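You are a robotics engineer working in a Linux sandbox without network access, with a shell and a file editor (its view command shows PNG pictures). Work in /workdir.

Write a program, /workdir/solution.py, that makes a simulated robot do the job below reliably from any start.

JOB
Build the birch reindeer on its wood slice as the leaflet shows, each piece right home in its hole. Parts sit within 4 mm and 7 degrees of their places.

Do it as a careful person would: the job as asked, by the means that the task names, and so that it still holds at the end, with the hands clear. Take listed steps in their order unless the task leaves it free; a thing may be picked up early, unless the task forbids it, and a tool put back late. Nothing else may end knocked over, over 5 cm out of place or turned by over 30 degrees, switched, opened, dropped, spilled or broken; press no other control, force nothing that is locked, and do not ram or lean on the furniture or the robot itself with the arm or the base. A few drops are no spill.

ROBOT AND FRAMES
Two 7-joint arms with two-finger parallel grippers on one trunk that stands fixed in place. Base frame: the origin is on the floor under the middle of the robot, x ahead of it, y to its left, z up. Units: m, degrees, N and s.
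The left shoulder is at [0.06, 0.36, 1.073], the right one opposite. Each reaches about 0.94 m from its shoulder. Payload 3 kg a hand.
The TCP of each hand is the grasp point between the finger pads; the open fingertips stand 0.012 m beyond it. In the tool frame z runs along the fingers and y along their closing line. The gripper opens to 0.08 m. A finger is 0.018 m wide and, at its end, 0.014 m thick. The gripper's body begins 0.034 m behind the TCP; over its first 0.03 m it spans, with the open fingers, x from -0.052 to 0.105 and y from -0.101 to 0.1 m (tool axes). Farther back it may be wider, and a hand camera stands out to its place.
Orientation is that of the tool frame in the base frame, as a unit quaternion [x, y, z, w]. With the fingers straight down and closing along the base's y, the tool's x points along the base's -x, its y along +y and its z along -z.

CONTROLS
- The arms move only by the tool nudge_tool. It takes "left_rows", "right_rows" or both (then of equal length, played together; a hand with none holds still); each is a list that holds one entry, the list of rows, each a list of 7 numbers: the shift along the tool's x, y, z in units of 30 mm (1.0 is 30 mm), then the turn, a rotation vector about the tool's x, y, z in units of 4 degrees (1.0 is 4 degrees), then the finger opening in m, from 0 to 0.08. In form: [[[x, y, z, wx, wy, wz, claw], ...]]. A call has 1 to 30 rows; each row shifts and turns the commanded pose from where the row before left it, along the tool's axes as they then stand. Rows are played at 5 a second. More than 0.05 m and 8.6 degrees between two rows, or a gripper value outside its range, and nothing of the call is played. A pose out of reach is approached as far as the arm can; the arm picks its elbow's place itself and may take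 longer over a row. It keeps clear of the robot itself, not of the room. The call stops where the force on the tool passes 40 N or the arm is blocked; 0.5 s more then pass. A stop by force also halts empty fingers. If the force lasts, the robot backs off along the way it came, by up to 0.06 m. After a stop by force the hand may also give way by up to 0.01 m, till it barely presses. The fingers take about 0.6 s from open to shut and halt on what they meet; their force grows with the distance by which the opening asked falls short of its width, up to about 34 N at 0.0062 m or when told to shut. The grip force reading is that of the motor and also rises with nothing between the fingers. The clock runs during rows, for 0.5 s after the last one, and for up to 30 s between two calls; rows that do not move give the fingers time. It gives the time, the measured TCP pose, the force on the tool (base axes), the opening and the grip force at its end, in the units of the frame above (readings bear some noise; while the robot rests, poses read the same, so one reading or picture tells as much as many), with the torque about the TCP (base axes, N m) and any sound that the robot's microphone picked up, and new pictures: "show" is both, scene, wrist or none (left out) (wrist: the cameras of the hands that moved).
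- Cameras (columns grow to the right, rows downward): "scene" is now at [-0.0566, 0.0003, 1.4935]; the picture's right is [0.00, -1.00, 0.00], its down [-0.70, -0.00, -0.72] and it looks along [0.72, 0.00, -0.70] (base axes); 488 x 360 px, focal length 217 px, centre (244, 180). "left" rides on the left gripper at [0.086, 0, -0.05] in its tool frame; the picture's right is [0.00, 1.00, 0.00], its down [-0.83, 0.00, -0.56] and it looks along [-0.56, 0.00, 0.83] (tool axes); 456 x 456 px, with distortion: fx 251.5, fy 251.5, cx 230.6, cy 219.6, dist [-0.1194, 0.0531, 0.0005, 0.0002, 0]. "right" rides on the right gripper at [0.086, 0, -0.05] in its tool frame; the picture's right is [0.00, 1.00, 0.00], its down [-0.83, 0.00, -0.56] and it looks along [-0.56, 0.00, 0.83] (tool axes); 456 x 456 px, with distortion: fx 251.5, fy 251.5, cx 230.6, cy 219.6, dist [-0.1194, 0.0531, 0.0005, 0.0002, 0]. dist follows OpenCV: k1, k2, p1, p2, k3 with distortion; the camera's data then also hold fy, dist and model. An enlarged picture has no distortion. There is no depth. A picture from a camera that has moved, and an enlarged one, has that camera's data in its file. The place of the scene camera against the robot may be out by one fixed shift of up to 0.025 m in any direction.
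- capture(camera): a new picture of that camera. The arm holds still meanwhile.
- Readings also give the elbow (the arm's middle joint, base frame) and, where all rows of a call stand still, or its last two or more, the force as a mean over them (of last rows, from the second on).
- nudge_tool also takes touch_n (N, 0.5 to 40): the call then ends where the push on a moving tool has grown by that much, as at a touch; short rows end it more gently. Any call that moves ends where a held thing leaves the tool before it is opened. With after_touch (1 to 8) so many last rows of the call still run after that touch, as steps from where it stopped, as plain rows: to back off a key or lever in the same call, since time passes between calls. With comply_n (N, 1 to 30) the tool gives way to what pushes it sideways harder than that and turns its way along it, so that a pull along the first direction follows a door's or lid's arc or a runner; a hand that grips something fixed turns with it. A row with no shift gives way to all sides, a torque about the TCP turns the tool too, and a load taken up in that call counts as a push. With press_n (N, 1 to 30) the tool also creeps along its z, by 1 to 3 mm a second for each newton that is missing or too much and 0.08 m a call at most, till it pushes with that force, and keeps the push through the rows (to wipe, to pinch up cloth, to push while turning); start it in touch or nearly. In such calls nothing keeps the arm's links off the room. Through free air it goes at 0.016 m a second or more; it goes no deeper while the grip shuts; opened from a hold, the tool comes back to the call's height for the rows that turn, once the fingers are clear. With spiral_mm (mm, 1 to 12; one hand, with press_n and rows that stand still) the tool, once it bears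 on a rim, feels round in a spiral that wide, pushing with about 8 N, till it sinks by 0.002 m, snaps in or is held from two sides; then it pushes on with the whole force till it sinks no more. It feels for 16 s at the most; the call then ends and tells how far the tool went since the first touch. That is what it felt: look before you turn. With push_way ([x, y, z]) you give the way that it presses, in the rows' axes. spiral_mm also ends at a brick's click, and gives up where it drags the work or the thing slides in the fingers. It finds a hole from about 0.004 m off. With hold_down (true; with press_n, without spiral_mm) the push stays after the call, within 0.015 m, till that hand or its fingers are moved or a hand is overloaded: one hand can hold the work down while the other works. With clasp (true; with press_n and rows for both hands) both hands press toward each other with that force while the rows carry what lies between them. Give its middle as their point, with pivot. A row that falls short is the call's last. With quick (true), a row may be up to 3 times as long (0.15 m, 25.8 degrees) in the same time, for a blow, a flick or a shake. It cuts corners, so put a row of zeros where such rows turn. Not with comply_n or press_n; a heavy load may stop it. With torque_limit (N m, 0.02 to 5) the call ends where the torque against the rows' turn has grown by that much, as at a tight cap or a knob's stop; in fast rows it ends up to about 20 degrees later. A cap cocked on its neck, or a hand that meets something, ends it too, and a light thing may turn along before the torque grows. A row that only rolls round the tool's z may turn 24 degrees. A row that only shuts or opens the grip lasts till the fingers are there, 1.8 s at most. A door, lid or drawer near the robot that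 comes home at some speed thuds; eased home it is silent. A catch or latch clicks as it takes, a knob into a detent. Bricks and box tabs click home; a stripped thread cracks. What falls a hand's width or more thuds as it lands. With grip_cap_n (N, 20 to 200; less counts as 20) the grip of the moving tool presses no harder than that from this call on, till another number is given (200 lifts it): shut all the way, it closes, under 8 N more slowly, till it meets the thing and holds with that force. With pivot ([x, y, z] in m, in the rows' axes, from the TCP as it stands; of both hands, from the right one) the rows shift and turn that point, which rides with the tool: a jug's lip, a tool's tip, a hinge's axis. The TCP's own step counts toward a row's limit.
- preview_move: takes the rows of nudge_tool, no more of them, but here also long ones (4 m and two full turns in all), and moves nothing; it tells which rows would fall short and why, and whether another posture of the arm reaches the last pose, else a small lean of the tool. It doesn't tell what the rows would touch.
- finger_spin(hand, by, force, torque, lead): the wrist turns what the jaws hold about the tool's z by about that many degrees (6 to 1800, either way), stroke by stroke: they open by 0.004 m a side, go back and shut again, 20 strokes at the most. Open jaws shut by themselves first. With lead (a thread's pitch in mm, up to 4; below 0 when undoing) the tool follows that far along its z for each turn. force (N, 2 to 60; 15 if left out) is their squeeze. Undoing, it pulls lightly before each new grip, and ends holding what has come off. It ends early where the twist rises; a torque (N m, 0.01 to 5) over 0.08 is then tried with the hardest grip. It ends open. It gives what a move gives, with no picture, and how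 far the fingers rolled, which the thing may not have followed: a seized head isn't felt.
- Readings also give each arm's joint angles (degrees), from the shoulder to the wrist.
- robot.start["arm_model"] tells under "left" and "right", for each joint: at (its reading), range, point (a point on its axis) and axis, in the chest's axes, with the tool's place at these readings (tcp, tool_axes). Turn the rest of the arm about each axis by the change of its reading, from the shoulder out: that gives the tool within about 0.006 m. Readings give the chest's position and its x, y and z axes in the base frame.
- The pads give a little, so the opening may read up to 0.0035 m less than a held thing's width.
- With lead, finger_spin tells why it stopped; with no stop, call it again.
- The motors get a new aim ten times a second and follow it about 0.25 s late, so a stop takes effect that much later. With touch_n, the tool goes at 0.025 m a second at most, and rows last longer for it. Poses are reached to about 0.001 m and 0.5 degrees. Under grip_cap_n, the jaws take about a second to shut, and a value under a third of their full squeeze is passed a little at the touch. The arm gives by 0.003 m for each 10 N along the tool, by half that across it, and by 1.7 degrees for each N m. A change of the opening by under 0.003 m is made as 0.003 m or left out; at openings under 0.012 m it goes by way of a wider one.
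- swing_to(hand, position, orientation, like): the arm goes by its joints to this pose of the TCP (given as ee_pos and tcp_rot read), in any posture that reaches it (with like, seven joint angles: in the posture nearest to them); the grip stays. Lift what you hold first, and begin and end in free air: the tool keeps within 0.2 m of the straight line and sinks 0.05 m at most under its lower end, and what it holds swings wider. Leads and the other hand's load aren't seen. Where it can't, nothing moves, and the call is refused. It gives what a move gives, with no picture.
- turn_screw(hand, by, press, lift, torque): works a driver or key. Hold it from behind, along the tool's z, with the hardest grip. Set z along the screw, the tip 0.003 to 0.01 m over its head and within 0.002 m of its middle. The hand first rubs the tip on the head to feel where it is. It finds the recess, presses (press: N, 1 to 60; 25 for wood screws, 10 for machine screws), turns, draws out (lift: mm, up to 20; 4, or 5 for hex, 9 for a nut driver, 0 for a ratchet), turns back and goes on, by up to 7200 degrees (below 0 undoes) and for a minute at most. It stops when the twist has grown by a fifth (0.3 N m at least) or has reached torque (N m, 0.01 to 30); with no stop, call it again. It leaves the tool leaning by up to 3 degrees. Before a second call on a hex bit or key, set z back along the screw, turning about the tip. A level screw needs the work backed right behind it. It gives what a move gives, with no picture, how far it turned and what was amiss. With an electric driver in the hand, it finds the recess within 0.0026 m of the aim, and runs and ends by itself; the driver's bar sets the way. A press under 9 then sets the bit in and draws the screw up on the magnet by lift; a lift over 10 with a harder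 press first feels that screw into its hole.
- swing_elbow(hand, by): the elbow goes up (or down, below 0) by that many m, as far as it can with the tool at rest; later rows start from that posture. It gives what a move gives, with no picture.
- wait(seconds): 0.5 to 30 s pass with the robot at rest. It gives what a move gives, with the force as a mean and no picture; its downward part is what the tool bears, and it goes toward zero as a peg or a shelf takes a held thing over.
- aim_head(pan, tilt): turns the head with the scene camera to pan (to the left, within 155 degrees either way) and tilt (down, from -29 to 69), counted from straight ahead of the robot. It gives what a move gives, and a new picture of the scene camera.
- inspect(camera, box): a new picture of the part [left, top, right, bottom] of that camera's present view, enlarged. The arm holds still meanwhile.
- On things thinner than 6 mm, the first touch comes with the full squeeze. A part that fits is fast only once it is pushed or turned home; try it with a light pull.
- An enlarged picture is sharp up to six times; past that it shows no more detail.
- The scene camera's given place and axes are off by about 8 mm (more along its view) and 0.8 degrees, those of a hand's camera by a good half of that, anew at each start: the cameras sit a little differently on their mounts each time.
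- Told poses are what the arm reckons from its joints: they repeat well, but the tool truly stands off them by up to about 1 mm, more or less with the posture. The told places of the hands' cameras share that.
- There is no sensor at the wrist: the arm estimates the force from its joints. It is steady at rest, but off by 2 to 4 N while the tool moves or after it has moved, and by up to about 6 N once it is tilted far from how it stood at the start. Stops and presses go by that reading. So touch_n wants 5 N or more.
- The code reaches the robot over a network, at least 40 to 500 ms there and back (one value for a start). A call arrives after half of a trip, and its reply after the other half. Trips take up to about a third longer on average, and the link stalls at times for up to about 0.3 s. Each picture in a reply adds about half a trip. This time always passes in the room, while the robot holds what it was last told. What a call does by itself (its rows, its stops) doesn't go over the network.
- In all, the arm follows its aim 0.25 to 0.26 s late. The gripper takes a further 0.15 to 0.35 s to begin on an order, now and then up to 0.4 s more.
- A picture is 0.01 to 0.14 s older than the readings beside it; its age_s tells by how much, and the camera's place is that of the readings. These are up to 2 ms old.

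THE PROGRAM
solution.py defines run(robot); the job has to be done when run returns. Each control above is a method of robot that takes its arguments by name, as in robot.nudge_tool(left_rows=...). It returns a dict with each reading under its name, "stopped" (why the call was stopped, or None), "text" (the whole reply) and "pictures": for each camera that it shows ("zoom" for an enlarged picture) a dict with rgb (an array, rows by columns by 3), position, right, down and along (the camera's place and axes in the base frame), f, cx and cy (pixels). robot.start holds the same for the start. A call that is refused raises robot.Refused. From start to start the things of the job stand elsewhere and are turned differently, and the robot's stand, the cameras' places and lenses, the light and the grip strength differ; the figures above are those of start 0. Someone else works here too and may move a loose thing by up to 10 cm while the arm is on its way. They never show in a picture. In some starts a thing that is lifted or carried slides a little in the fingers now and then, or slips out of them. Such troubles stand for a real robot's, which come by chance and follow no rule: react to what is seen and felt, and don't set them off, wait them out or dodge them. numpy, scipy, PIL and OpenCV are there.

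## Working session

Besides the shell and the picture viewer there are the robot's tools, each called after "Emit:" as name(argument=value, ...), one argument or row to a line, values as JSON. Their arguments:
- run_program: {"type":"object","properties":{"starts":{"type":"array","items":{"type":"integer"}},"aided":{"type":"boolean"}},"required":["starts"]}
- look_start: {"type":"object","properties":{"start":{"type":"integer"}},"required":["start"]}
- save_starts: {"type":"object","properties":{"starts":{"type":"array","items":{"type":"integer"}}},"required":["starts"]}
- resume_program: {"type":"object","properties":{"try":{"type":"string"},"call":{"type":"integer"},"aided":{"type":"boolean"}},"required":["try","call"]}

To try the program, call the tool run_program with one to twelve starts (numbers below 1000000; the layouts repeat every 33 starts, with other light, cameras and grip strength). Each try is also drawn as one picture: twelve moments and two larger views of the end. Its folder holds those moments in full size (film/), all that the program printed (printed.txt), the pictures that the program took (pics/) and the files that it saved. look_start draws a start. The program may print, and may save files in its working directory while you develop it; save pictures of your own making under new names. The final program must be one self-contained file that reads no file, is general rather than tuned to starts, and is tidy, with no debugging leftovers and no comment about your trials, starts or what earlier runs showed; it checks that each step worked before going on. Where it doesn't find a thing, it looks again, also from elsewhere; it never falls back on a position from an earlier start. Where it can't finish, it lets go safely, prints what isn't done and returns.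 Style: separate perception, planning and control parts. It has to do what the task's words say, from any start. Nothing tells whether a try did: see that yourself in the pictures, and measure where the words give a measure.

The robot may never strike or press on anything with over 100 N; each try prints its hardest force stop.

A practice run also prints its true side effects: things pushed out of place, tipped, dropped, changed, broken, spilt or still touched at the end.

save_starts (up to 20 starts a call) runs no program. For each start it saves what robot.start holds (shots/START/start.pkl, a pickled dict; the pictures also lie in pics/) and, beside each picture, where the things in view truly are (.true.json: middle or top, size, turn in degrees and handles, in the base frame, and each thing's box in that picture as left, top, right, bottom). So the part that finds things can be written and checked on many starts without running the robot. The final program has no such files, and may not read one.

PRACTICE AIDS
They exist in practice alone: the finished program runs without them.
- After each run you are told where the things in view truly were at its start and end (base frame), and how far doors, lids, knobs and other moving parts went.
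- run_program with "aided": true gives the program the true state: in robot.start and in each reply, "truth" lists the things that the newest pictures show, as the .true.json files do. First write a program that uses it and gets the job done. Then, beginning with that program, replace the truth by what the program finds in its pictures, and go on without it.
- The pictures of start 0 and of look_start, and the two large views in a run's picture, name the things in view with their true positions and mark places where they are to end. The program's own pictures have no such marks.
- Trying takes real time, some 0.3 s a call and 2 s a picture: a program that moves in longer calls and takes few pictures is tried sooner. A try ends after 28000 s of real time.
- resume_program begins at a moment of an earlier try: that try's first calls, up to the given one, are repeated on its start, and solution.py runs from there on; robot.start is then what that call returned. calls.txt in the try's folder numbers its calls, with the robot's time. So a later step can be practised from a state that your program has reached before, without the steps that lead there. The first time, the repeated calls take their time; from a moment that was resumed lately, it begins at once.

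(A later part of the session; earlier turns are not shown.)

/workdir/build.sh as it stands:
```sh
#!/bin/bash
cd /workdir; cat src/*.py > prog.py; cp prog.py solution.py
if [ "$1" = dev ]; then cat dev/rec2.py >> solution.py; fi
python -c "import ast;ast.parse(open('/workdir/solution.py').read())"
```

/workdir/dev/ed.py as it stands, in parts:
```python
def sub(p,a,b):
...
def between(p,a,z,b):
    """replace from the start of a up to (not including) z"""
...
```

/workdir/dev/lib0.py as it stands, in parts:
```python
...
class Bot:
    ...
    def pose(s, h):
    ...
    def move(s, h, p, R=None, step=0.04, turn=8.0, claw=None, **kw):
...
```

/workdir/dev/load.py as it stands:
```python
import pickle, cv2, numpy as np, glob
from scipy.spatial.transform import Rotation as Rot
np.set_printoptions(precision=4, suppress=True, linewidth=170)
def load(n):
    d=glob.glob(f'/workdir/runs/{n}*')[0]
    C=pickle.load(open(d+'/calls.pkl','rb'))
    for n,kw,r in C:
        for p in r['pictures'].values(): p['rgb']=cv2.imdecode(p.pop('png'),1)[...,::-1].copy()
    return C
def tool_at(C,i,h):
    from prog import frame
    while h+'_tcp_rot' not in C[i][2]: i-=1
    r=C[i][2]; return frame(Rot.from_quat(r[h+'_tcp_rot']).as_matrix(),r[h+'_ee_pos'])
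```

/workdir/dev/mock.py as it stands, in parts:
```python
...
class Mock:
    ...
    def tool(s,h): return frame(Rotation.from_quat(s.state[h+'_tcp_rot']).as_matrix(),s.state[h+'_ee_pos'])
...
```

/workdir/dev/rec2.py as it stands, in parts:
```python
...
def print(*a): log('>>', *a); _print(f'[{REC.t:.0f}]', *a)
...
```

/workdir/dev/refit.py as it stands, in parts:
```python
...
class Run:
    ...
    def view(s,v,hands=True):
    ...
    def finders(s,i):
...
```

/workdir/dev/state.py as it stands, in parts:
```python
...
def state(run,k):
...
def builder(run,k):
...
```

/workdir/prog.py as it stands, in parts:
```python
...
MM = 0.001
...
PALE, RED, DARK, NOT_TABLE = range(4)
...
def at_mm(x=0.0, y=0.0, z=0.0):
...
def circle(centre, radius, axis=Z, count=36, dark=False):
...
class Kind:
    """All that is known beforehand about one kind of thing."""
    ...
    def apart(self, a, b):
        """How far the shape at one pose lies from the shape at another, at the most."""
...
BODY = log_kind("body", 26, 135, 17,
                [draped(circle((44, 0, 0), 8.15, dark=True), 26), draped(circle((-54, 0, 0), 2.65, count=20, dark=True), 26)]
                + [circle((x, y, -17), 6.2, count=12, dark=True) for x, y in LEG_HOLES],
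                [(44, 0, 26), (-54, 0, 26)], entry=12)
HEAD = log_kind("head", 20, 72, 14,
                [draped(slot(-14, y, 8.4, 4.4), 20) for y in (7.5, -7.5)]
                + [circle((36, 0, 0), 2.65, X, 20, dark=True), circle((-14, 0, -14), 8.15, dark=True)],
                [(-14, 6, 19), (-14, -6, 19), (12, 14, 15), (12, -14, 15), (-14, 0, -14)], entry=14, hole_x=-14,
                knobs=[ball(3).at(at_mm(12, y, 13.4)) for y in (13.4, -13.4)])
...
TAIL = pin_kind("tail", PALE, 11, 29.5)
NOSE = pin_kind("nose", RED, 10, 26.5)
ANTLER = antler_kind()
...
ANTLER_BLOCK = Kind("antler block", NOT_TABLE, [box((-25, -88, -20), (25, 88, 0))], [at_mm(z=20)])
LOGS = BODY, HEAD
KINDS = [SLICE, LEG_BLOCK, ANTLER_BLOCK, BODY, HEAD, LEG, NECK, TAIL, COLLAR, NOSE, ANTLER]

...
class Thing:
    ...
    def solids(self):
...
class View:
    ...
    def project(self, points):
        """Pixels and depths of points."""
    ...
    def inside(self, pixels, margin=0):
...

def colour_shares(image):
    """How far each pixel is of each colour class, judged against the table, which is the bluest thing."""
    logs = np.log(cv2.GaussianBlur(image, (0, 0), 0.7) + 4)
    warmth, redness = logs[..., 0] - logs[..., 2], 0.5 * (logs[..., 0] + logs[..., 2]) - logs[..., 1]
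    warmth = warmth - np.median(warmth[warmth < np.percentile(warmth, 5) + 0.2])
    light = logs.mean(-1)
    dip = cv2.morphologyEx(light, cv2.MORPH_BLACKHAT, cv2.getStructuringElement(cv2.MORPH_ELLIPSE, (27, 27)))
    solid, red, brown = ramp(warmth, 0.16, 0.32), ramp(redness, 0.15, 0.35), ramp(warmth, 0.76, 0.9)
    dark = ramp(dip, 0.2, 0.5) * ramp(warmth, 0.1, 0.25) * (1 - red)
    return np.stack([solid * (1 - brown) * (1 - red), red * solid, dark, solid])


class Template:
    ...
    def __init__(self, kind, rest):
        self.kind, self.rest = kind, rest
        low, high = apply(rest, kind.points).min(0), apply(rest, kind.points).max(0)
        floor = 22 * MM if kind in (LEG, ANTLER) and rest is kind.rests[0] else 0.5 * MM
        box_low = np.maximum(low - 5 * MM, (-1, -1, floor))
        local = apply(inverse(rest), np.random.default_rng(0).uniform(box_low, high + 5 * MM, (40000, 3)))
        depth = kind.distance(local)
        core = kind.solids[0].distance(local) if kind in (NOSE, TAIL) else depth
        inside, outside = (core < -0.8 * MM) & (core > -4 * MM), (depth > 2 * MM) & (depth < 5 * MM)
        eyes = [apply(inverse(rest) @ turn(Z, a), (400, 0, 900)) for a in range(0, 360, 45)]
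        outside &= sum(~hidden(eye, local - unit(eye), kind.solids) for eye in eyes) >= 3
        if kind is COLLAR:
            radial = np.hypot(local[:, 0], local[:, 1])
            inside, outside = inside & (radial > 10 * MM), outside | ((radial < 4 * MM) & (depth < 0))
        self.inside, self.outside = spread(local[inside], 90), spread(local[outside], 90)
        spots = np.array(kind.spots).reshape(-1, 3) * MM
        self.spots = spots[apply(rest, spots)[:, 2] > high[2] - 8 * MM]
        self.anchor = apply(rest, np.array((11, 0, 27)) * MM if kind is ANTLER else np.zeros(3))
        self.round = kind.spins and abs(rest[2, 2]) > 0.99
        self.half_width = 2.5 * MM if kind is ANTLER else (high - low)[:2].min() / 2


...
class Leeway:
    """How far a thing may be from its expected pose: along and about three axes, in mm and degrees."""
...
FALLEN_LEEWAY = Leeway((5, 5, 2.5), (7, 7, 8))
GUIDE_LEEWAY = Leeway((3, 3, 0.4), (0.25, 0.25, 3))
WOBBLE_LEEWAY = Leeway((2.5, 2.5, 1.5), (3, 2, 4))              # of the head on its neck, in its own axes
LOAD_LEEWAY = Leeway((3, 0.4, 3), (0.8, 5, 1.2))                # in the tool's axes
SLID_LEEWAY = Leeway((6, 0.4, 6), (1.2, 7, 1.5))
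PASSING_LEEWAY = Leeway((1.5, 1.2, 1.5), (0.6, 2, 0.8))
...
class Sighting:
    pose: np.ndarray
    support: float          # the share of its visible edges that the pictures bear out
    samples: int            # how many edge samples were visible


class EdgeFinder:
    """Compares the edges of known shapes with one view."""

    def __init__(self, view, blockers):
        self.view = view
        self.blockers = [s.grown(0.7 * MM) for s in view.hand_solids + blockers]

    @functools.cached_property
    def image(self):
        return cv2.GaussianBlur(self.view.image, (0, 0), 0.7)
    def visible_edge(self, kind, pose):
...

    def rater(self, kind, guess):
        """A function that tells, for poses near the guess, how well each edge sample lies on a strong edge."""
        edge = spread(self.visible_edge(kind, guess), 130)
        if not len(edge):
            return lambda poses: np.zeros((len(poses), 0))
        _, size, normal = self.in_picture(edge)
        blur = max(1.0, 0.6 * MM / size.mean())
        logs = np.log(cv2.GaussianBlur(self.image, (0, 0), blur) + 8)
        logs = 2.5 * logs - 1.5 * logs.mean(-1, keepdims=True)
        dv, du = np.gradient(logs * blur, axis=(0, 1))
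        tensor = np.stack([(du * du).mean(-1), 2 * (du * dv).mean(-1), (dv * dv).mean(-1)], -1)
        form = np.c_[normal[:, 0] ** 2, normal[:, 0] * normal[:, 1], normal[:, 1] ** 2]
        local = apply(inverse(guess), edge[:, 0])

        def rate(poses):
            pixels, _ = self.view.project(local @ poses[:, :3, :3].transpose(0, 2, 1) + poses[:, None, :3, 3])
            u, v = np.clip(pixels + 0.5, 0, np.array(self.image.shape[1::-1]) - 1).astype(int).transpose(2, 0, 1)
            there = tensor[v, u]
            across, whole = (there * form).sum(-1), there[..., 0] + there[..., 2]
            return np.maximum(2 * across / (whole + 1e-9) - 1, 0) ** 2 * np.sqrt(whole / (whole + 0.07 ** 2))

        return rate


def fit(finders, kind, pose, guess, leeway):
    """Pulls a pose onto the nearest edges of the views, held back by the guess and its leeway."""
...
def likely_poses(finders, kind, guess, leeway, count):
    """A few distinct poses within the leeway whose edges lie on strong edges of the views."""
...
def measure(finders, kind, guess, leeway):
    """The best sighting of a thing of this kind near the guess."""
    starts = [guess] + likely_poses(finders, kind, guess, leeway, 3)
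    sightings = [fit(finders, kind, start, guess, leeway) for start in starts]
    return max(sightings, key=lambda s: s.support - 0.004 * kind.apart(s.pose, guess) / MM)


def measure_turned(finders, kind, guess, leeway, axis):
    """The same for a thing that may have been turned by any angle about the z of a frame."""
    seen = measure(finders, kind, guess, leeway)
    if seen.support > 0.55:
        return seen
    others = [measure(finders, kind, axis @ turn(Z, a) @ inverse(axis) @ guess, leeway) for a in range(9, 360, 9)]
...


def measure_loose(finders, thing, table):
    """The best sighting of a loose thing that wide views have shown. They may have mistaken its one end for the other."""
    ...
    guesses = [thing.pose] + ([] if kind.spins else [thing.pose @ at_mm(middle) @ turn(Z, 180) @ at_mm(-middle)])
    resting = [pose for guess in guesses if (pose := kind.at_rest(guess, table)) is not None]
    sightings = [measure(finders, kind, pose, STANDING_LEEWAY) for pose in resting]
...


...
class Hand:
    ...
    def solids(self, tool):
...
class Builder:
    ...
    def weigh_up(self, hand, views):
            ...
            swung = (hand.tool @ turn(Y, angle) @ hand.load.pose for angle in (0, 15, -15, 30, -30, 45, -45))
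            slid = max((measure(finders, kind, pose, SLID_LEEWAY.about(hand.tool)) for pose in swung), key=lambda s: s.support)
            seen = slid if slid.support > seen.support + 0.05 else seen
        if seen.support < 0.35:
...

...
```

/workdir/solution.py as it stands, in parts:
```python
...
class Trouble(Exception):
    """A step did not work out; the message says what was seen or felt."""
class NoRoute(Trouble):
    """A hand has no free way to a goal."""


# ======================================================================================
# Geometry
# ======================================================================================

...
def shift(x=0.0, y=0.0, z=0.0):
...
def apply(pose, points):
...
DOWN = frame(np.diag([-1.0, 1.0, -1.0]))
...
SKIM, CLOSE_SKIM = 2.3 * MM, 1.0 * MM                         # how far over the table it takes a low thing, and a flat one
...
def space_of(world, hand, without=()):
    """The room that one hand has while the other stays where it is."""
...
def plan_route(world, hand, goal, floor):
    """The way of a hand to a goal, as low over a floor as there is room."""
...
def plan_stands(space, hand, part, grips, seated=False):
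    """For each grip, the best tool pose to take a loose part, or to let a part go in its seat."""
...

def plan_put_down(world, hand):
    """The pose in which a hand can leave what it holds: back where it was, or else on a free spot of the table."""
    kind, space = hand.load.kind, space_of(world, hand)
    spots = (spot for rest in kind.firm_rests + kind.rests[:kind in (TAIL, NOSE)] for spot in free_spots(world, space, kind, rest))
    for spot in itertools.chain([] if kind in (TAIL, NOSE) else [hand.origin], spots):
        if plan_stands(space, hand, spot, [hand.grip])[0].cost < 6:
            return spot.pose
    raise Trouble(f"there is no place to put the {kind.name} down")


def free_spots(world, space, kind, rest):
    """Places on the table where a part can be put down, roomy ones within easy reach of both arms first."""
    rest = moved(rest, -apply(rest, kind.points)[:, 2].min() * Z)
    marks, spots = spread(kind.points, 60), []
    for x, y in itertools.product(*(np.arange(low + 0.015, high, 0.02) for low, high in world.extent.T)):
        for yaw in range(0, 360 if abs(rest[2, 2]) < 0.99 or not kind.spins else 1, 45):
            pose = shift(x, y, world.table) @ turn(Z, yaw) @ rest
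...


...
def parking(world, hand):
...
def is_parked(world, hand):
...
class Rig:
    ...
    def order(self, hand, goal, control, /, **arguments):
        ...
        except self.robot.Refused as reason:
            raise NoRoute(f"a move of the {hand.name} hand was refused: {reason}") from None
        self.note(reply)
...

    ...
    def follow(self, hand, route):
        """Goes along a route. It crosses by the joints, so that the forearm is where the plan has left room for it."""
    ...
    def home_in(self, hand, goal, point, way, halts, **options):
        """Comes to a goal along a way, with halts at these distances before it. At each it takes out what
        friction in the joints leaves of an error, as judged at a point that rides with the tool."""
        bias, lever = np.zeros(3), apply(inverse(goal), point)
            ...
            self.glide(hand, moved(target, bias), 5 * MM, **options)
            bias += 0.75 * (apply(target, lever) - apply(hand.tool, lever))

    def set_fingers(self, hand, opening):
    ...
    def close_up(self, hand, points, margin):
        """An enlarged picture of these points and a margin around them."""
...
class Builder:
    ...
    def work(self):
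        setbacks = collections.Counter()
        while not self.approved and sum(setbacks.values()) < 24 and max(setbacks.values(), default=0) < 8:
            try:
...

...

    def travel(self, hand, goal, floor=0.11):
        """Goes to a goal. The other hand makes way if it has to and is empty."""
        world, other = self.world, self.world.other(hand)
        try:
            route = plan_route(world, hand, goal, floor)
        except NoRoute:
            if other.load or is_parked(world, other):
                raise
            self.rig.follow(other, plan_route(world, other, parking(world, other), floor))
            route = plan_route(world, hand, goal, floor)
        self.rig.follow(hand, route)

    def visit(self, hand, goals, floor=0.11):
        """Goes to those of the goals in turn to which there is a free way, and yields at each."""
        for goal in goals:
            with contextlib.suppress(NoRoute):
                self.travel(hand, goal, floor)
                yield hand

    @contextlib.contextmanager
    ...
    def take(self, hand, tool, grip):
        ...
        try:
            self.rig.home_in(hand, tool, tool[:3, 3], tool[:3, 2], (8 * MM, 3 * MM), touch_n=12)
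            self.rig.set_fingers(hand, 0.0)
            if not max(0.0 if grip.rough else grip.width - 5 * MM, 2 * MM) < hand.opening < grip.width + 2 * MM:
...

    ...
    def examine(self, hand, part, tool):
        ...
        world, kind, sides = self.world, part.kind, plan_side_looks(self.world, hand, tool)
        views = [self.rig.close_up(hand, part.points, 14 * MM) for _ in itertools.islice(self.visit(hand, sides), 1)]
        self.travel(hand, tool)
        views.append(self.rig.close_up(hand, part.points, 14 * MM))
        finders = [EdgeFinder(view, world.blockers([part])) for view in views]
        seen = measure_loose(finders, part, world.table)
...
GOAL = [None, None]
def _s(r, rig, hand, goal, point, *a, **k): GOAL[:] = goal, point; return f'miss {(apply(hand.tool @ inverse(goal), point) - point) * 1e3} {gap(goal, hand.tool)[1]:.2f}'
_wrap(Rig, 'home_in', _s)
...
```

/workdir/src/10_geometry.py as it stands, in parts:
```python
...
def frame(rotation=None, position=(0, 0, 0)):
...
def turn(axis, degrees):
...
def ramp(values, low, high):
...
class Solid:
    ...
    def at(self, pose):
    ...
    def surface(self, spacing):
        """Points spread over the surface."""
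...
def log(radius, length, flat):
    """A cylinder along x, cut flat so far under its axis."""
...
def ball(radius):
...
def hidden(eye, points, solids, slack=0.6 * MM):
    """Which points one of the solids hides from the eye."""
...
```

```bash
cd /workdir && export OMP_NUM_THREADS=1 && python - <<'E'
import sys; sys.path.insert(0,'dev')
from ed import *
sub('mod','LOGS = BODY, HEAD\n','LOGS, PINS = (BODY, HEAD), (TAIL, NOSE)\n')
sub('per','kind in (NOSE, TAIL)','kind in PINS')
sub('per','''def colour_shares(image):
    """How far each pixel is of each colour class, judged against the table, which is the bluest thing."""
    logs = np.log(cv2.GaussianBlur(image, (0, 0), 0.7) + 4)
    warmth, redness = logs[..., 0] - logs[..., 2], 0.5 * (logs[..., 0] + logs[..., 2]) - logs[..., 1]
''','''def redness(colours):
    return ramp(np.log(colours + 4) @ np.float32([0.5, -1, 0.5]), 0.15, 0.35)


def colour_shares(image):
    """How far each pixel is of each colour class, judged against the table, which is the bluest thing."""
    image = cv2.GaussianBlur(image, (0, 0), 0.7)
    logs = np.log(image + 4)
    warmth = logs[..., 0] - logs[..., 2]
''')
sub('per','ramp(redness, 0.15, 0.35), ramp(warmth, 0.76, 0.9)','redness(image), ramp(warmth, 0.76, 0.9)')
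sub('edg','SLID_LEEWAY = Leeway((6, 0.4, 6), (1.2, 7, 1.5))','SLID_LEEWAY = Leeway((6, 0.4, 6), (2.5, 7, 2.5))')
sub('edg','''    samples: int            # how many edge samples were visible
''','''    samples: int            # how many edge samples were visible

    @property
    def evidence(self):
        """For choosing between poses that show more and less of a thing."""
        return self.samples * (self.support - 0.4)

    def out_of(self, expected):
        """The same, counted against at least so many samples: slipping out of sight bears nothing out."""
        samples = max(self.samples, expected)
        return Sighting(self.pose, self.support * (self.samples + 4) / (samples + 4), samples)
''')
sub('edg','''    def rater(self, kind, guess):''','''    def colours(self, kind, pose):
        """What the picture shows where the main body of a thing would be seen."""
        body = kind.solids[0].at(pose)
        points = body.surface(3 * MM)
        points = points[~hidden(self.view.eye, points, self.blockers + [body])]
        pixels, _ = self.view.project(points)
        u, v = (pixels[self.view.inside(pixels)] + 0.5).astype(int).T
        return self.image[v, u]

    def rater(self, kind, guess):''')
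between('edg','''    starts = [guess] + likely_poses(finders, kind, guess, leeway, 3)''','''def measure_turned''','''    expected = int(0.75 * sum(len(finder.visible_edge(kind, guess)) for finder in finders))
    starts = [guess] + likely_poses(finders, kind, guess, leeway, 3)
    sightings = [fit(finders, kind, start, guess, leeway).out_of(expected) for start in starts]
    seen = max(sightings, key=lambda s: s.support - 0.004 * kind.apart(s.pose, guess) / MM)
    if kind.colour == RED:
        red = redness(np.concatenate([finder.colours(kind, seen.pose) for finder in finders]))
        seen.support *= ramp((red.sum() + 1) / (len(red) + 1), 0.15, 0.45)
    return seen


''')
between('edg','def measure_loose(','''    resting = [pose''','''def pin_pose(finders, kind, guess):
    """Finds a pin's ball near a guess, and then the way that its shank points."""
    head = kind.solids[:1]
    centre = measure(finders, Kind(kind.name, kind.colour, head, [], rounded=head, spins=True), guess, FALLEN_LEEWAY).pose[:3, 3]
    turns = [kind.rests[0]] + [turn(Z, angle) @ kind.rests[1] for angle in range(0, 360, 6)]
    poses = [frame(rest[:3, :3], centre) for rest in turns]
    return max((fit(finders, kind, pose, pose, SHANK_LEEWAY) for pose in poses), key=lambda s: s.evidence).pose


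def measure_loose(finders, thing, table):
    """The best sighting of a loose thing that wide views have shown. They may have mistaken its one end for the
    other, and of a pin they show no more than the ball."""
    kind, middle = thing.kind, 17 if thing.kind is ANTLER else 0
    guesses = [pin_pose(finders, kind, thing.pose) if kind in PINS else thing.pose]
    guesses += [] if kind.spins else [thing.pose @ at_mm(middle) @ turn(Z, 180) @ at_mm(-middle)]
''')
sub('edg','GUIDE_LEEWAY =','SHANK_LEEWAY = Leeway((0.4, 0.4, 0.4), (3, 3, 4))\nGUIDE_LEEWAY =')
sub('job','for pose in swung), key=lambda s: s.support)\n            seen = slid if slid.support > seen.support + 0.05 else seen',
 'for pose in swung), key=lambda s: s.evidence)\n            seen = slid if slid.support > seen.support + 0.05 and slid.evidence > seen.evidence else seen')
E
./build.sh dev; cat > /tmp/a.py <<'E'
import sys,time; sys.path.insert(0,'/workdir/dev'); sys.path.insert(0,'/workdir')
from refit import *
T=[]
for run,ids in (('028_start93',(92,107,232,247)),('028_start82',(108,122,137,165))):
  R=Run(run)
  for i in ids:
    m=R.M[i]; F=R.finders(i); kind=[k for k in KINDS if k.name==m['name']][0]; t=time.time()
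    s=measure_loose(F,Thing(kind,m['guess']),0.7398)
    print(run,i,round(m['support'],2),'->',round(s.support,2),s.samples,s.pose[:3,3]*1e3,s.pose[:3,2],round(time.time()-t,1))
    for f in F:
        im=cv2.resize(f.view.image.astype('u1')[...,::-1],(200,200),interpolation=cv2.INTER_AREA); k=200/len(f.view.image)
        for p in (f.view.project(f.visible_edge(kind,s.pose)[:,0])[0]+.5)*k-.5: cv2.circle(im,tuple(int(c*4) for c in p),3,(0,255,0),-1,cv2.LINE_AA,2)
        T.append(im)
cv2.imwrite('/tmp/w.png',np.vstack([np.hstack(T[:8]),np.hstack(T[8:])]))
E
python /tmp/a.py
```

```text
028_start93 92 0.43 -> 0.32 138 [702.06 -47.9  766.13] [0.01 0.   1.  ] 3.0
028_start93 107 0.42 -> 0.71 166 [ 691.79 -152.69  749.86] [0.11 0.95 0.31] 2.7
028_start93 232 0.38 -> 0.72 165 [667.13   5.72 750.1 ] [-0.84  0.44  0.3 ] 2.7
028_start93 247 0.63 -> 0.8 171 [666.95   5.45 749.96] [-0.85  0.44  0.3 ] 2.7
028_start82 108 0.71 -> 0.71 105 [704.13 256.86 766.96] [0. 0. 1.] 2.6
028_start82 122 0.35 -> 0.54 152 [699.29  12.07 750.46] [0.03 0.95 0.31] 2.9
028_start82 137 0.47 -> 0.66 123 [698.83  12.26 750.39] [0.02 0.95 0.31] 2.5
028_start82 165 0.44 -> 0.75 159 [701.98  20.15 750.77] [0.06 0.95 0.3 ] 2.6
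```

View /tmp/w.png

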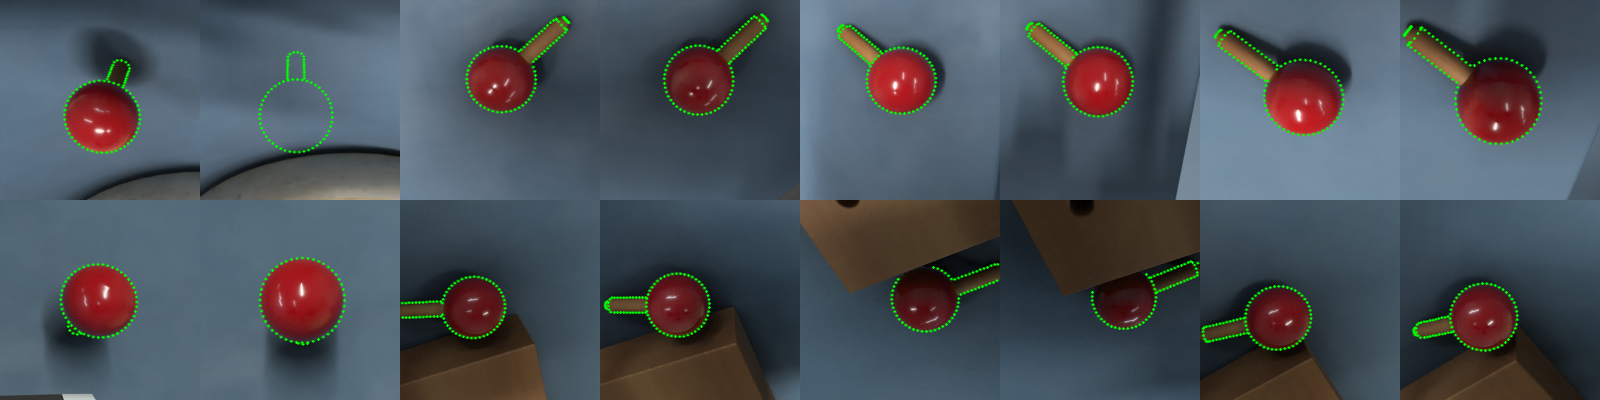

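```bash
cd /workdir && export OMP_NUM_THREADS=1 && grep -h "home_in miss" -A1 runs/02[0-8]*/log.txt | grep -B1 " take " | grep home_in | sed 's/.*miss \[//; s/\].*//' | awk '{print sqrt($1*$1+$2*$2+$3*$3)}' | sort -n | awk '{a[NR]=$1} END{print NR, a[int(NR/2)], a[int(NR*.9)], a[NR-8], a[NR-7],a[NR-6],a[NR-5],a[NR-4],a[NR-3],a[NR-2],a[NR-1],a[NR]}'; grep -h "home_in miss" runs/02[0-8]*/log.txt | sed 's/.*miss \[//; s/\].*//' | awk '{print sqrt($1*$1+$2*$2+$3*$3)}' | sort -n | tail -12 | tr '\n' ' '; cat dev/drop.py
```

```text
137 0.604401 0.9994 1.0448 1.05252 1.07047 1.12134 1.13671 1.15707 1.45812 2.30682 4.08345
1.11687 1.12134 1.13671 1.14639 1.15707 1.2216 1.31183 1.33724 1.45812 2.30682 4.08345 6.03074 
# ---- practice drops: the fingers open once per kind, while the hand rises after a pick ----
DROPS = {}
_follow = Rig.follow
def follow(rig, hand, route):
    if hand.load and DROPS.get(hand.load.kind.name, 0) > 0 and sys._getframe(2).f_code.co_name == 'put_in':
        DROPS[hand.load.kind.name] -= 1
        rng = np.random.default_rng(int(REC.t)); load, hand.load = hand.load, None
        rig.push(hand, rng.uniform(0.04, 0.09) * Z, 0.02)
        rig.claw[hand] = hand.opening + 0.008; rig.push(hand, 0.03 * Z + rng.normal(size=3) * (0.008, 0.008, 0), 0.008)
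        hand.load = load; log('PRACTICE DROP', load.kind.name); rig.claw[hand] = 0.0; rig.play(hand, [rig.aim[hand]], rest=5)
        return
    _follow(rig, hand, route)
Rig.follow = follow
```

```bash
cd /workdir && export OMP_NUM_THREADS=1 && python - <<'E'
import sys; sys.path.insert(0,'dev')
from ed import *
sub('head','''    """A hand has no free way to a goal."""
''','''    """A hand has no free way to a goal."""


class Refusal(NoRoute):
    """The robot would not make a move."""
''')
sub('con','raise NoRoute(f"a move of the','raise Refusal(f"a move of the')
sub('con','''            bias += 0.75 * (apply(target, lever) - apply(hand.tool, lever))
''','''            miss = apply(target, lever) - apply(hand.tool, lever)
            bias = np.clip(bias + 0.75 * miss, -3 * MM, 3 * MM)
        return np.linalg.norm(miss)
''')
sub('con','''as judged at a point that rides with the tool."""''','''as judged at a point that rides with the tool. Gives the miss."""''')
sub('job','''            self.rig.home_in(hand, tool, tool[:3, 3], tool[:3, 2], (8 * MM, 3 * MM), touch_n=12)
''','''            if self.rig.home_in(hand, tool, tool[:3, 3], tool[:3, 2], (8 * MM, 3 * MM), touch_n=12) > 2.2 * MM:
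                raise Trouble(f"something keeps the {hand.name} hand from its goal")
''')
between('job','    def travel(self','    def visit(','''    def travel(self, hand, goal, floor=0.11):
        """Goes to a goal, and higher up if the robot refuses the way."""
        for rise in (0, 0.08):
            with contextlib.suppress(Refusal):
                return self.rig.follow(hand, self.clear_way(hand, goal, floor + rise))
        return self.rig.follow(hand, self.clear_way(hand, goal, 0.3))

    def clear_way(self, hand, goal, floor):
        """A route to a goal. The other hand makes way if it has to and is empty."""
        world, other = self.world, self.world.other(hand)
        try:
            return plan_route(world, hand, goal, floor)
        except NoRoute:
            if other.load or is_parked(world, other):
                raise
        self.rig.follow(other, plan_route(world, other, parking(world, other), floor))
        return plan_route(world, hand, goal, floor)

''')
sub('job','''        views = [self.rig.close_up(hand, part.points, 14 * MM) for _ in itertools.islice(self.visit(hand, sides), 1)]
        self.travel(hand, tool)
        views.append(self.rig.close_up(hand, part.points, 14 * MM))
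''','''        margin = (20 if kind in PINS else 14) * MM
        views = [self.rig.close_up(hand, part.points, margin) for _ in itertools.islice(self.visit(hand, sides), 1)]
        self.travel(hand, tool)
        views.append(self.rig.close_up(hand, part.points, margin))
''')
sub('job','sum(setbacks.values()) < 24 and max(setbacks.values(), default=0) < 8','sum(setbacks.values()) < 36 and max(setbacks.values(), default=0) < 12')
between('pla','def plan_put_down(','def free_spots(','''def plan_put_down(world, hand):
    """The pose in which a hand can leave what it holds: back where it was, at rest on a free spot of the table,
    or else just over one, as it lies in the fingers."""
    kind, space = hand.load.kind, space_of(world, hand)
    hand_low = min(apply(DOWN, hull.points)[:, 2].min() for hull in hand.hulls)
    over = shift(z=apply(DOWN, hand.load.points)[:, 2].min() - hand_low + SKIM)
    resting = (spot for rest in kind.firm_rests for spot in free_spots(world, space, kind, rest))
    as_held = (spot.at(over) for yaw in (0, 90, 180, 270)
               for spot in free_spots(world, space, kind, frame((turn(Z, yaw) @ DOWN @ hand.load.pose)[:3, :3])))
    for spot in itertools.chain([] if kind in PINS else [hand.origin], resting, as_held):
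        if plan_stands(space, hand, spot, [hand.grip])[0].cost < 6:
            return spot.pose
    raise Trouble(f"there is no place to put the {kind.name} down")


''')
sub('rec',"def _s(r, rig, hand, goal, point, *a, **k)","def _s(r, rig, hand, goal, point, *a, **k)")
E
./build.sh dev; cat > /tmp/a.py <<'E'
import sys,time; sys.path.insert(0,'/workdir/dev'); sys.path.insert(0,'/workdir')
import state, solution as S, numpy as np
from solution import *
from builtins import print
for run,k in (('028_start82',40),('028_start82',38),('028_start93',31)):
    b=state.builder(run,k); w=b.world; hand=b.holder; t=time.time()
    print(hand.load.pose[:3,2:].T)
    p=plan_put_down(w,hand); st,=plan_stands(space_of(w,hand),hand,Thing(hand.load.kind,p),[hand.grip]); print(p[:3,2:].T,st.cost,st.tool[:3,2:].T,time.time()-t)
E
python /tmp/a.py
```

```text
[[-0.53 -0.76  0.38]
 [-0.   -0.    0.01]]
[[ 0.53 -0.76 -0.38]
 [ 0.64  0.    0.75]] 0.0012590813719523437 [[-0.   -0.   -1.  ]
 [ 0.63  0.    0.76]] 1.7938010692596436
[[-0.59 -0.77 -0.27]
 [ 0.   -0.    0.01]]
[[-0.67  0.67  0.31]
 [ 0.64  0.    0.75]] 0.0018006728481647976 [[-0.05  0.01 -1.  ]
 [ 0.64  0.    0.76]] 0.6244158744812012
[[ 0.98 -0.01  0.22]
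 [-0.01 -0.    0.01]]
[[ 0.67  0.67  0.31]
 [ 0.65 -0.01  0.75]] 1.3526487979329411 [[ 0.36  0.36 -0.86]
 [ 0.65 -0.01  0.76]] 0.5526764392852783
```

```bash
cd /workdir && export OMP_NUM_THREADS=1 && python dev/state.py 028_start93 25
```

```text
resume at call 584 add nose
```

Emit:
resume_program(
  try="028_start93",
  call=584,
)

```text
start 93: the program ran to its end; ended at 1038 s after 62 calls; force stops 0; side effects: none; picture: runs/029_start93/film.png
truly, at the start (base frame, m): small birch slice middle [0.814, 0.002, 0.752], turned -90.0 degrees; thin birch leg middle [0.697, 0.315, 0.788], turned -59.0 degrees; thin birch leg middle [0.749, 0.346, 0.788], turned -59.0 degrees; thin birch leg middle [0.725, 0.268, 0.788], turned -59.0 degrees; thin birch leg middle [0.777, 0.299, 0.788], turned -59.0 degrees; reindeer body middle [0.676, -0.27, 0.761], turned 79.0 degrees; thick birch neck middle [0.773, 0.141, 0.77], turned -123.0 degrees; red collar ring middle [0.679, 0.092, 0.747], turned -17.0 degrees; reindeer head middle [0.679, -0.117, 0.757], turned -34.0 degrees; brown antler middle [0.793, -0.295, 0.781], turned -3.0 degrees; brown antler middle [0.795, -0.25, 0.781], turned -3.0 degrees; red nose middle [0.701, -0.048, 0.758], turned -88.0 degrees; white pompom tail middle [0.859, -0.256, 0.76], turned 154.0 degrees; boxwood pick middle [0.718, 0.41, 0.773], turned -90.0 degrees; leg block middle [0.751, 0.283, 0.75], turned -59.0 degrees; antler block middle [0.779, -0.222, 0.75], turned -3.0 degrees
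truly, at the end (base frame, m): small birch slice middle [0.814, 0.002, 0.752], turned -90.0 degrees; thin birch leg middle [0.825, 0.044, 0.792], turned 150.0 degrees; thin birch leg middle [0.803, 0.043, 0.792], turned -74.0 degrees; thin birch leg middle [0.803, -0.04, 0.792], turned -180.0 degrees; thin birch leg middle [0.825, -0.04, 0.792], turned -119.0 degrees; reindeer body middle [0.814, 0.002, 0.844], turned 90.0 degrees; thick birch neck middle [0.814, -0.044, 0.878], turned -45.0 degrees; red collar ring middle [0.814, -0.043, 0.873], turned -45.0 degrees; reindeer head middle [0.813, -0.061, 0.909], turned 90.0 degrees; brown antler middle [0.838, -0.055, 0.947], turned 1.0 degrees; brown antler middle [0.787, -0.055, 0.947], turned 180.0 degrees; red nose middle [0.813, -0.098, 0.899], turned -160.0 degrees; white pompom tail middle [0.814, 0.056, 0.868], turned -160.0 degrees; boxwood pick middle [0.718, 0.41, 0.773], turned -90.0 degrees; brass candle cup middle [0.697, 0.485, 0.756], turned -90.0 degrees; brass candle cup middle [0.697, 0.555, 0.756], turned -90.0 degrees
[1007] The nose is in.
[1038] The reindeer is built, and every piece was seen in its place.
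real 80s cpu 16s calls 63 pics 12
```

```bash
cd /workdir && export OMP_NUM_THREADS=1 && grep -v "leg\|tail\|collar\|body" runs/029_start93/log.txt | cut -c1-170 | head -50; python dev/state.py 028_start82 31
```

```text
   0.0 -- S0 call 0 add nose
   0.0 plan_fetch nose right 3.2 tilt 12 grip [-5.61  0.    2.81]  
 939.6 measure #0 nose FALLEN x2 sup 0.53 n96 d [0.9 0.2 0. ] [-0.  0. -0.] 
 939.6 measure #1 nose STANDING x2 sup 0.61 n167 d [ 0.  -0.   0.4] [-0.5  0.  -0.2] 
 939.6 measure #2 nose FALLEN x2 sup 0.68 n166 d [-0.   0.  -0.1] [-1.3  0.1  0.2] 
 939.6 plan_fetch nose right 3.9 tilt 15 grip [-5.61  0.    2.81]  
 956.9 measure #3 nose FALLEN x2 sup 0.52 n96 d [-0.6 -0.8 -1. ] [-0. -0. -0.] 
 956.9 measure #4 nose STANDING x2 sup 0.64 n160 d [0.2 0.2 0. ] [-0.9  0.1 -0.9] 
 956.9 measure #5 nose FALLEN x2 sup 0.64 n160 d [0.1 0.1 0.2] [-0.1  0.  -0.1] 
 965.9 home_in miss [-0.66 -0.26  0.25] 0.31 
 967.2 take width 18.3 
 968.8 -- S1 call 21 put_in nose
 968.8 plan_peek [  0.1  -13.76  -2.58] tilt 19 
 988.7 measure #6 head WOBBLE x1 sup 0.92 n71 d [-0.2 -0.2 -0.5] [ 0.3 -0.4  0.1] 
 988.7 measure #7 head ? x1 sup 0.94 n110 d [ 0.1 -0.4  0.7] [-0.7 -0.   0.1] 
 988.7 measure #8 nose LOAD x2 sup 0.67 n78 d [-0.2  0.  -0.1] [ 0.  -0.6 -0.3] 
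 988.7 line_up eye-tip [ 86. 104. 333.] arm err [ 0.3  0.2 -0.7] load [5.64 0.05 2.53] 
 995.4 home_in miss [-0.38 -0.2   0.43] 0.20 
 997.3 glide at [-0.4  6.7  0.9] lag [ 0.1  0.4 -0.3] F [0.0, -2.1, 2.6] w 18.3 
 997.3 measure #9 head WOBBLE x1 sup 0.87 n45 d [ 0.3 -0.1  0.4] [-0.3  0.8 -0.2] 
 997.3 measure #10 head ? x1 sup 0.94 n101 d [-0.2 -0.2  0. ] [-0.2 -0.1  0.2] 
 997.3 measure #11 nose LOAD x2 sup 0.69 n36 d [ 0.3  0.1 -0.6] [-0.  -0.3  0. ] 
 997.3 line_up eye-tip [ 87.  84. 329.] arm err [ 0.1 -0.2 -0.1] load [ 5.08 -0.03  2.19] 
 997.3 has_entered True [-0.37 -0.37 -4.64] 
1000.2 glide at [-0.8 12.9  1.8] lag [-0.3  0.6 -0.5] F [-0.4, -2.0, 2.6] w 18.3 
1001.9 glide at [-0.8 18.2  3.5] lag [-0.2 -0.1  0.1] F [-0.5, -1.8, 2.2] w 18.3 
1002.7 slide_in True 
1006.9 measure #12 nose SEATED x2 sup 0.78 n71 d [ 1.2 -0.1 -0. ] [ 0.  0. -0.] 
1006.9 check nose proud -0.0 twist -0.0 
1006.9 >> The nose is in.
1006.9 -- S2 call 47 approve
1015.4 plan_review [array([-0.19, -0.19,  0.24]), array([-0.19,  0.1 ,  0.3 ])] (2.3s)
1022.6 measure #13 slice GUIDE x1 sup 0.80 n311 d [-1.1 -0.2 -0.2] [-0.   0.1  0.5] 
1029.9 measure #14 slice GUIDE x1 sup 0.82 n275 d [0.3 0.3 0.2] [ 0.  -0.  -0.1] 
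1029.9 measure #22 head WOBBLE x2 sup 0.67 n390 d [ 0.2 -0.2 -0. ] [-0.7 -0.5 -0.7] 
1029.9 check head proud 1.1 twist 0.1 
1029.9 measure #23 antler SEATED x2 sup 0.59 n484 d [-1.  -0.2  0.5] [-0.  -0.4  0.3] 
1029.9 check antler proud -0.1 twist 0.3 
1029.9 measure #24 antler SEATED x2 sup 0.60 n526 d [ 0.4 -0.   0.4] [-0.8  1.1  0.3] 
1029.9 check antler proud -0.2 twist -0.0 
1029.9 measure #25 nose SEATED x2 sup 0.55 n35 d [-0.3  1.2 -0.3] [-0. -0.  0.] 
1029.9 check nose proud -0.3 twist -0.0 
1038.2 >> The reindeer is built, and every piece was seen in its place.
resume at call 704 add nose
```

Emit:
resume_program(
  try="028_start82",
  call=704,
)

```text
start 82: the program ran to its end; ended at 2235 s after 649 calls; force stops 0; side effects: none; picture: runs/030_start82/film.png
truly, at the start (base frame, m): small birch slice middle [0.806, 0.137, 0.752], turned 83.0 degrees; thin birch leg middle [0.638, 0.469, 0.788], turned -88.0 degrees; thin birch leg middle [0.698, 0.471, 0.788], turned -88.0 degrees; reindeer body middle [0.853, -0.081, 0.761], turned 104.0 degrees; thick birch neck middle [0.691, 0.07, 0.77], turned 123.0 degrees; red collar ring middle [0.643, 0.029, 0.747], turned -68.0 degrees; reindeer head middle [0.822, 0.303, 0.757], turned 61.0 degrees; brown antler middle [0.772, -0.126, 0.781], turned 7.0 degrees; brown antler middle [0.767, -0.081, 0.781], turned 7.0 degrees; red nose middle [0.704, 0.257, 0.758], turned 130.0 degrees; white pompom tail middle [0.676, 0.134, 0.76], turned 164.0 degrees; antler block middle [0.746, -0.056, 0.75], turned 7.0 degrees; brass candle cup middle [0.647, 0.705, 0.756], turned -90.0 degrees; brass candle cup middle [0.647, 0.635, 0.756], turned -90.0 degrees; brass candle cup middle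 [0.647, 0.775, 0.756], turned -90.0 degrees; boxwood pick middle [0.668, 0.56, 0.773], turned -90.0 degrees
truly, at the end (base frame, m): small birch slice middle [0.843, 0.161, 0.752], turned 85.0 degrees; thin birch leg middle [0.836, 0.203, 0.792], turned 85.0 degrees; thin birch leg middle [0.858, 0.202, 0.792], turned -140.0 degrees; thin birch leg middle [0.828, 0.12, 0.792], turned 94.0 degrees; thin birch leg middle [0.85, 0.118, 0.792], turned 96.0 degrees; reindeer body middle [0.843, 0.16, 0.844], turned 85.0 degrees; thick birch neck middle [0.839, 0.116, 0.878], turned 116.0 degrees; red collar ring middle [0.84, 0.115, 0.873], turned 92.0 degrees; reindeer head middle [0.838, 0.1, 0.91], turned 86.0 degrees; brown antler middle [0.814, 0.111, 0.948], turned 176.0 degrees; brown antler middle [0.866, 0.107, 0.947], turned -4.0 degrees; red nose middle [0.911, -0.067, 0.747], turned -29.0 degrees; white pompom tail middle [0.848, 0.214, 0.868], turned 173.0 degrees; boxwood pick middle [0.668, 0.56, 0.773], turned -90.0 degrees; leg block middle [0.67, 0.415, 0.75], turned -88.0 degrees; brass candle cup middle [0.647, 0.635, 0.756], turned -90.0 degrees
[1296] Setback: the nose is not in its hole.
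[1374] Setback: no way was found to bring the nose to its place.
[1464] Setback: no way was found to bring the nose to its place.
[1543] Setback: no way was found to bring the nose to its place.
[1631] Setback: no way was found to bring the nose to its place.
[1714] Setback: no way was found to bring the nose to its place.
[1802] Setback: no way was found to bring the nose to its place.
[1878] Setback: no way was found to bring the nose to its place.
[1966] Setback: no way was found to bring the nose to its place.
[2045] Setback: no way was found to bring the nose to its place.
[2140] Setback: no way was found to bring the nose to its place.
[2220] Setback: no way was found to bring the nose to its place.
[2235] Not done: nose
real 769s cpu 177s calls 650 pics 153
```

```bash
cd /workdir && export OMP_NUM_THREADS=1; awk '$1<1380' runs/030_start82/log.txt | grep -v "leg\|tail\|collar\|body\|antler S\|check antler\|GUIDE" | cut -c1-190 | head -70
```

```text
   0.0 -- S0 call 0 add nose
   0.0 plan_rescue nose left 17.5 tilt 0 grip [ 6.38 -2.49 -5.3 ] R (2.5s)
   0.0 plan_fetch nose left 17.5 tilt 0 grip [ 6.38 -2.49 -5.3 ] R (5.1s)
1105.8 measure #0 nose FALLEN x2 sup 0.56 n96 d [ 0.5 -0.2 -0.1] [ 0. -0. -0.] 
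1105.8 measure #1 nose STANDING x2 sup 0.57 n166 d [ 0.3 -0.   0.7] [ 0.  -0.   0.3] 
1105.8 measure #2 nose FALLEN x2 sup 0.59 n166 d [ 0.1 -0.  -0.1] [-0.2  0.1 -0.2] 
1105.8 plan_rescue nose right 19.4 tilt 6 grip [ 8.33 -1.93 -5.45] R (2.4s)
1105.8 plan_fetch nose right 19.4 tilt 6 grip [ 8.33 -1.93 -5.45] R (4.9s)
1132.9 measure #3 nose FALLEN x2 sup 0.58 n74 d [-0.8  0.1 -0.3] [ 0. -0.  0.] 
1132.9 measure #4 nose STANDING x2 sup 0.60 n143 d [ 0.  -0.   0.4] [-0.3  0.  -0.3] 
1132.9 measure #5 nose FALLEN x2 sup 0.69 n148 d [0. 0. 0.] [-7.9 -1.1  4.1] 
1132.9 plan_rescue nose left 18.5 tilt 10 grip [ 7.41 -5.76 -6.6 ] R (2.3s)
1132.9 plan_fetch nose left 18.5 tilt 10 grip [ 7.41 -5.76 -6.6 ] R (4.7s)
1158.8 measure #6 nose FALLEN x2 sup 0.65 n84 d [0.5 0.4 1.1] [-0. -0.  0.] 
1158.8 measure #7 nose STANDING x2 sup 0.66 n156 d [-0.5  0.2  0.8] [ 0.  -0.   0.4] 
1158.8 plan_rescue nose right 18.9 tilt 6 grip [ 8.33 -2.03 -5.45] R (2.5s)
1158.8 plan_fetch nose right 18.9 tilt 6 grip [ 8.33 -2.03 -5.45] R (4.9s)
1184.8 measure #8 nose FALLEN x2 sup 0.59 n74 d [ 0.1 -0.3 -0.1] [-0. -0. -0.] 
1184.8 measure #9 nose STANDING x2 sup 0.62 n143 d [-0.2  0.1  0.4] [ 0.1 -0.   0.9] 
1184.8 measure #10 nose FALLEN x2 sup 0.60 n143 d [0. 0. 0.] [-1.7 -0.2  0.9] 
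1192.5 home_in miss [ 0.1  -0.19 -0.07] 0.06 
1194.3 take width 18.4 
1196.1 -- S1 call 56 put_down
1205.5 measure #11 nose LOAD x1 sup 0.42 n42 d [ 1.1  0.2 -0.8] [ 0.   0.6 -0.1] 
1205.5 measure #12 nose SLID x1 sup 0.42 n42 d [ 2.7  0.1 -1.9] [-0.5 -1.3  0.3] 
1205.5 measure #13 nose SLID x1 sup 0.35 n47 d [ 1.9  0.2 -6.2] [-0.7 -1.5  0.4] 
1205.5 measure #14 nose SLID x1 sup 0.42 n39 d [ 1.2 -0.  -0.7] [-0.5 -1.5  0.4] 
1205.5 measure #15 nose SLID x1 sup 0.31 n61 d [-0.2  0.  -4.1] [ 0.8  0.9 -0.4] 
1205.5 measure #16 nose SLID x1 sup 0.40 n40 d [8.8 0.1 1.5] [-0.2 -0.7  0.2] 
1205.5 measure #17 nose SLID x1 sup 0.33 n60 d [-3.2  0.1 -2.5] [-0.1 -0.3  0.1] 
1205.5 measure #18 nose SLID x1 sup 0.39 n37 d [ 1.3 -0.  -1.5] [ 0.1  0.3 -0.1] 
1209.5 home_in miss [ 0.4  -0.3  -0.09] 0.30 
1210.7 glide at [ 0.2 -0.3 -1.3] lag [ 0.1 -0.5  1.6] F [-0.8, -1.5, 1.2] w 18.0 
1214.8 plan_fetch nose right 3.7 tilt 0 grip [-3.58  0.    4.17]  
1222.1 measure #19 nose FALLEN x2 sup 0.53 n96 d [-1.3  4.6  0.1] [ 0.  0. -0.] 
1222.1 measure #20 nose STANDING x2 sup 0.63 n136 d [0.  0.1 0.2] [ 0.8 -0.1 -0.1] 
1222.1 measure #21 nose FALLEN x2 sup 0.66 n140 d [-0.  -0.1  0.1] [ 0.1 -0.  -0. ] 
1230.1 home_in miss [ 0.06  0.19 -0.63] 0.06 
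1231.2 take width 18.4 
1233.0 -- S2 call 79 put_in nose
1233.0 plan_peek [ 45.48 -20.5   27.06] tilt 39 
1246.5 measure #22 head WOBBLE x1 sup 0.92 n44 d [-0.4 -0.1  0. ] [ 0.  -0.5 -0.8] 
1246.5 measure #23 head ? x1 sup 0.80 n99 d [-1.2 -1.   0.6] [-0.1  0.   0.1] 
1246.5 measure #24 nose LOAD x2 sup 0.73 n101 d [-0.7 -0.2 -0.4] [ 0.  -2.3  0.3] 
1246.5 line_up eye-tip [-26. 150. 221.] arm err [ 0.8 -1.3 -0.7] load [2.65 0.22 4.31] 
1253.8 home_in miss [-0.15  0.22 -0.73] 0.27 
1255.4 glide at [ 0.8  6.8 -0.1] lag [-0.   0.6 -0.5] F [-2.3, -3.5, -3.9] w 18.4 
1255.4 measure #25 head WOBBLE x1 sup 0.79 n36 d [-0.5 -0.4  0.6] [-1.2 -1.7  0.5] 
1255.4 measure #26 head ? x1 sup 0.71 n111 d [-4.2 -0.2 -0.2] [ 1.  -0.3 -0.6] 
1255.4 measure #27 nose LOAD x2 sup 0.68 n47 d [ 0.   0.1 -0.3] [-0.  0.  0.] 
1255.4 line_up eye-tip [ 19. 122. 249.] arm err [ 0.3 -4.2 -0.4] load [2.39 0.13 4.2 ] 
1255.4 has_entered False [ 2.32 -0.02 -3.98] 
1258.6 slide_in False 
1264.9 plan_peek [ 45.43 -19.76  27.51] tilt 36 
1278.1 measure #28 head WOBBLE x1 sup 0.88 n44 d [ 0.4  0.1 -1.1] [-0.1  1.2 -0.3] 
1278.1 measure #29 head ? x1 sup 0.92 n116 d [-1.7 -0.5  1. ] [0.1 0.6 0.3] 
1278.1 measure #30 nose LOAD x2 sup 0.75 n104 d [ 0.8 -0.1 -0.6] [ 0.1 -0.   0.8] 
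1278.1 line_up eye-tip [ 97. 180. 177.] arm err [ 0.1 -1.7 -0.7] load [2.05 0.18 3.29] 
1285.6 home_in miss [-0.26 -0.08 -0.24] 0.32 
1287.4 glide at [0.6 6.2 0.8] lag [-0.1  0.1  0.4] F [-0.4, -3.2, -3.0] w 18.4 
1287.4 measure #31 head WOBBLE x1 sup 0.74 n38 d [-0.4 -0.4  0.5] [-1.  -1.8  0.7] 
1287.4 measure #32 head ? x1 sup 0.75 n126 d [-5.4  0.1  0.1] [ 1.  -0.1 -0.5] 
1287.4 measure #33 nose LOAD x2 sup 0.74 n39 d [-0.4  0.1  0.2] [-0.  0.  0.] 
1287.4 line_up eye-tip [142. 153. 206.] arm err [-0.3 -5.4 -0.6] load [2.14 0.09 3.68] 
1287.4 has_entered True [ 1.42 -0.05 -4.15] 
1289.9 glide at [ 0.3 12.3  1. ] lag [-1.   0.2  0.1] F [-1.3, -4.3, -2.7] w 18.4 
1291.6 glide at [ 1.8 18.1  2.5] lag [-0. -0.  1.] F [-0.9, -6.5, -4.2] w 18.4 
1292.5 slide_in True 
1293.7    !! 123 ['heard: thud']
1296.5 measure #34 nose SEATED x2 sup 0.00 n66 d [-2.   4.8 -0. ] [-0.  0. -0.] 
```

```bash
cd /workdir && export OMP_NUM_THREADS=1 && python dev/vmeas.py 030_start82 400 22 23 24 28 29 30 31 32 33 2>&1 | tail -3
```

```text
(no output)
```

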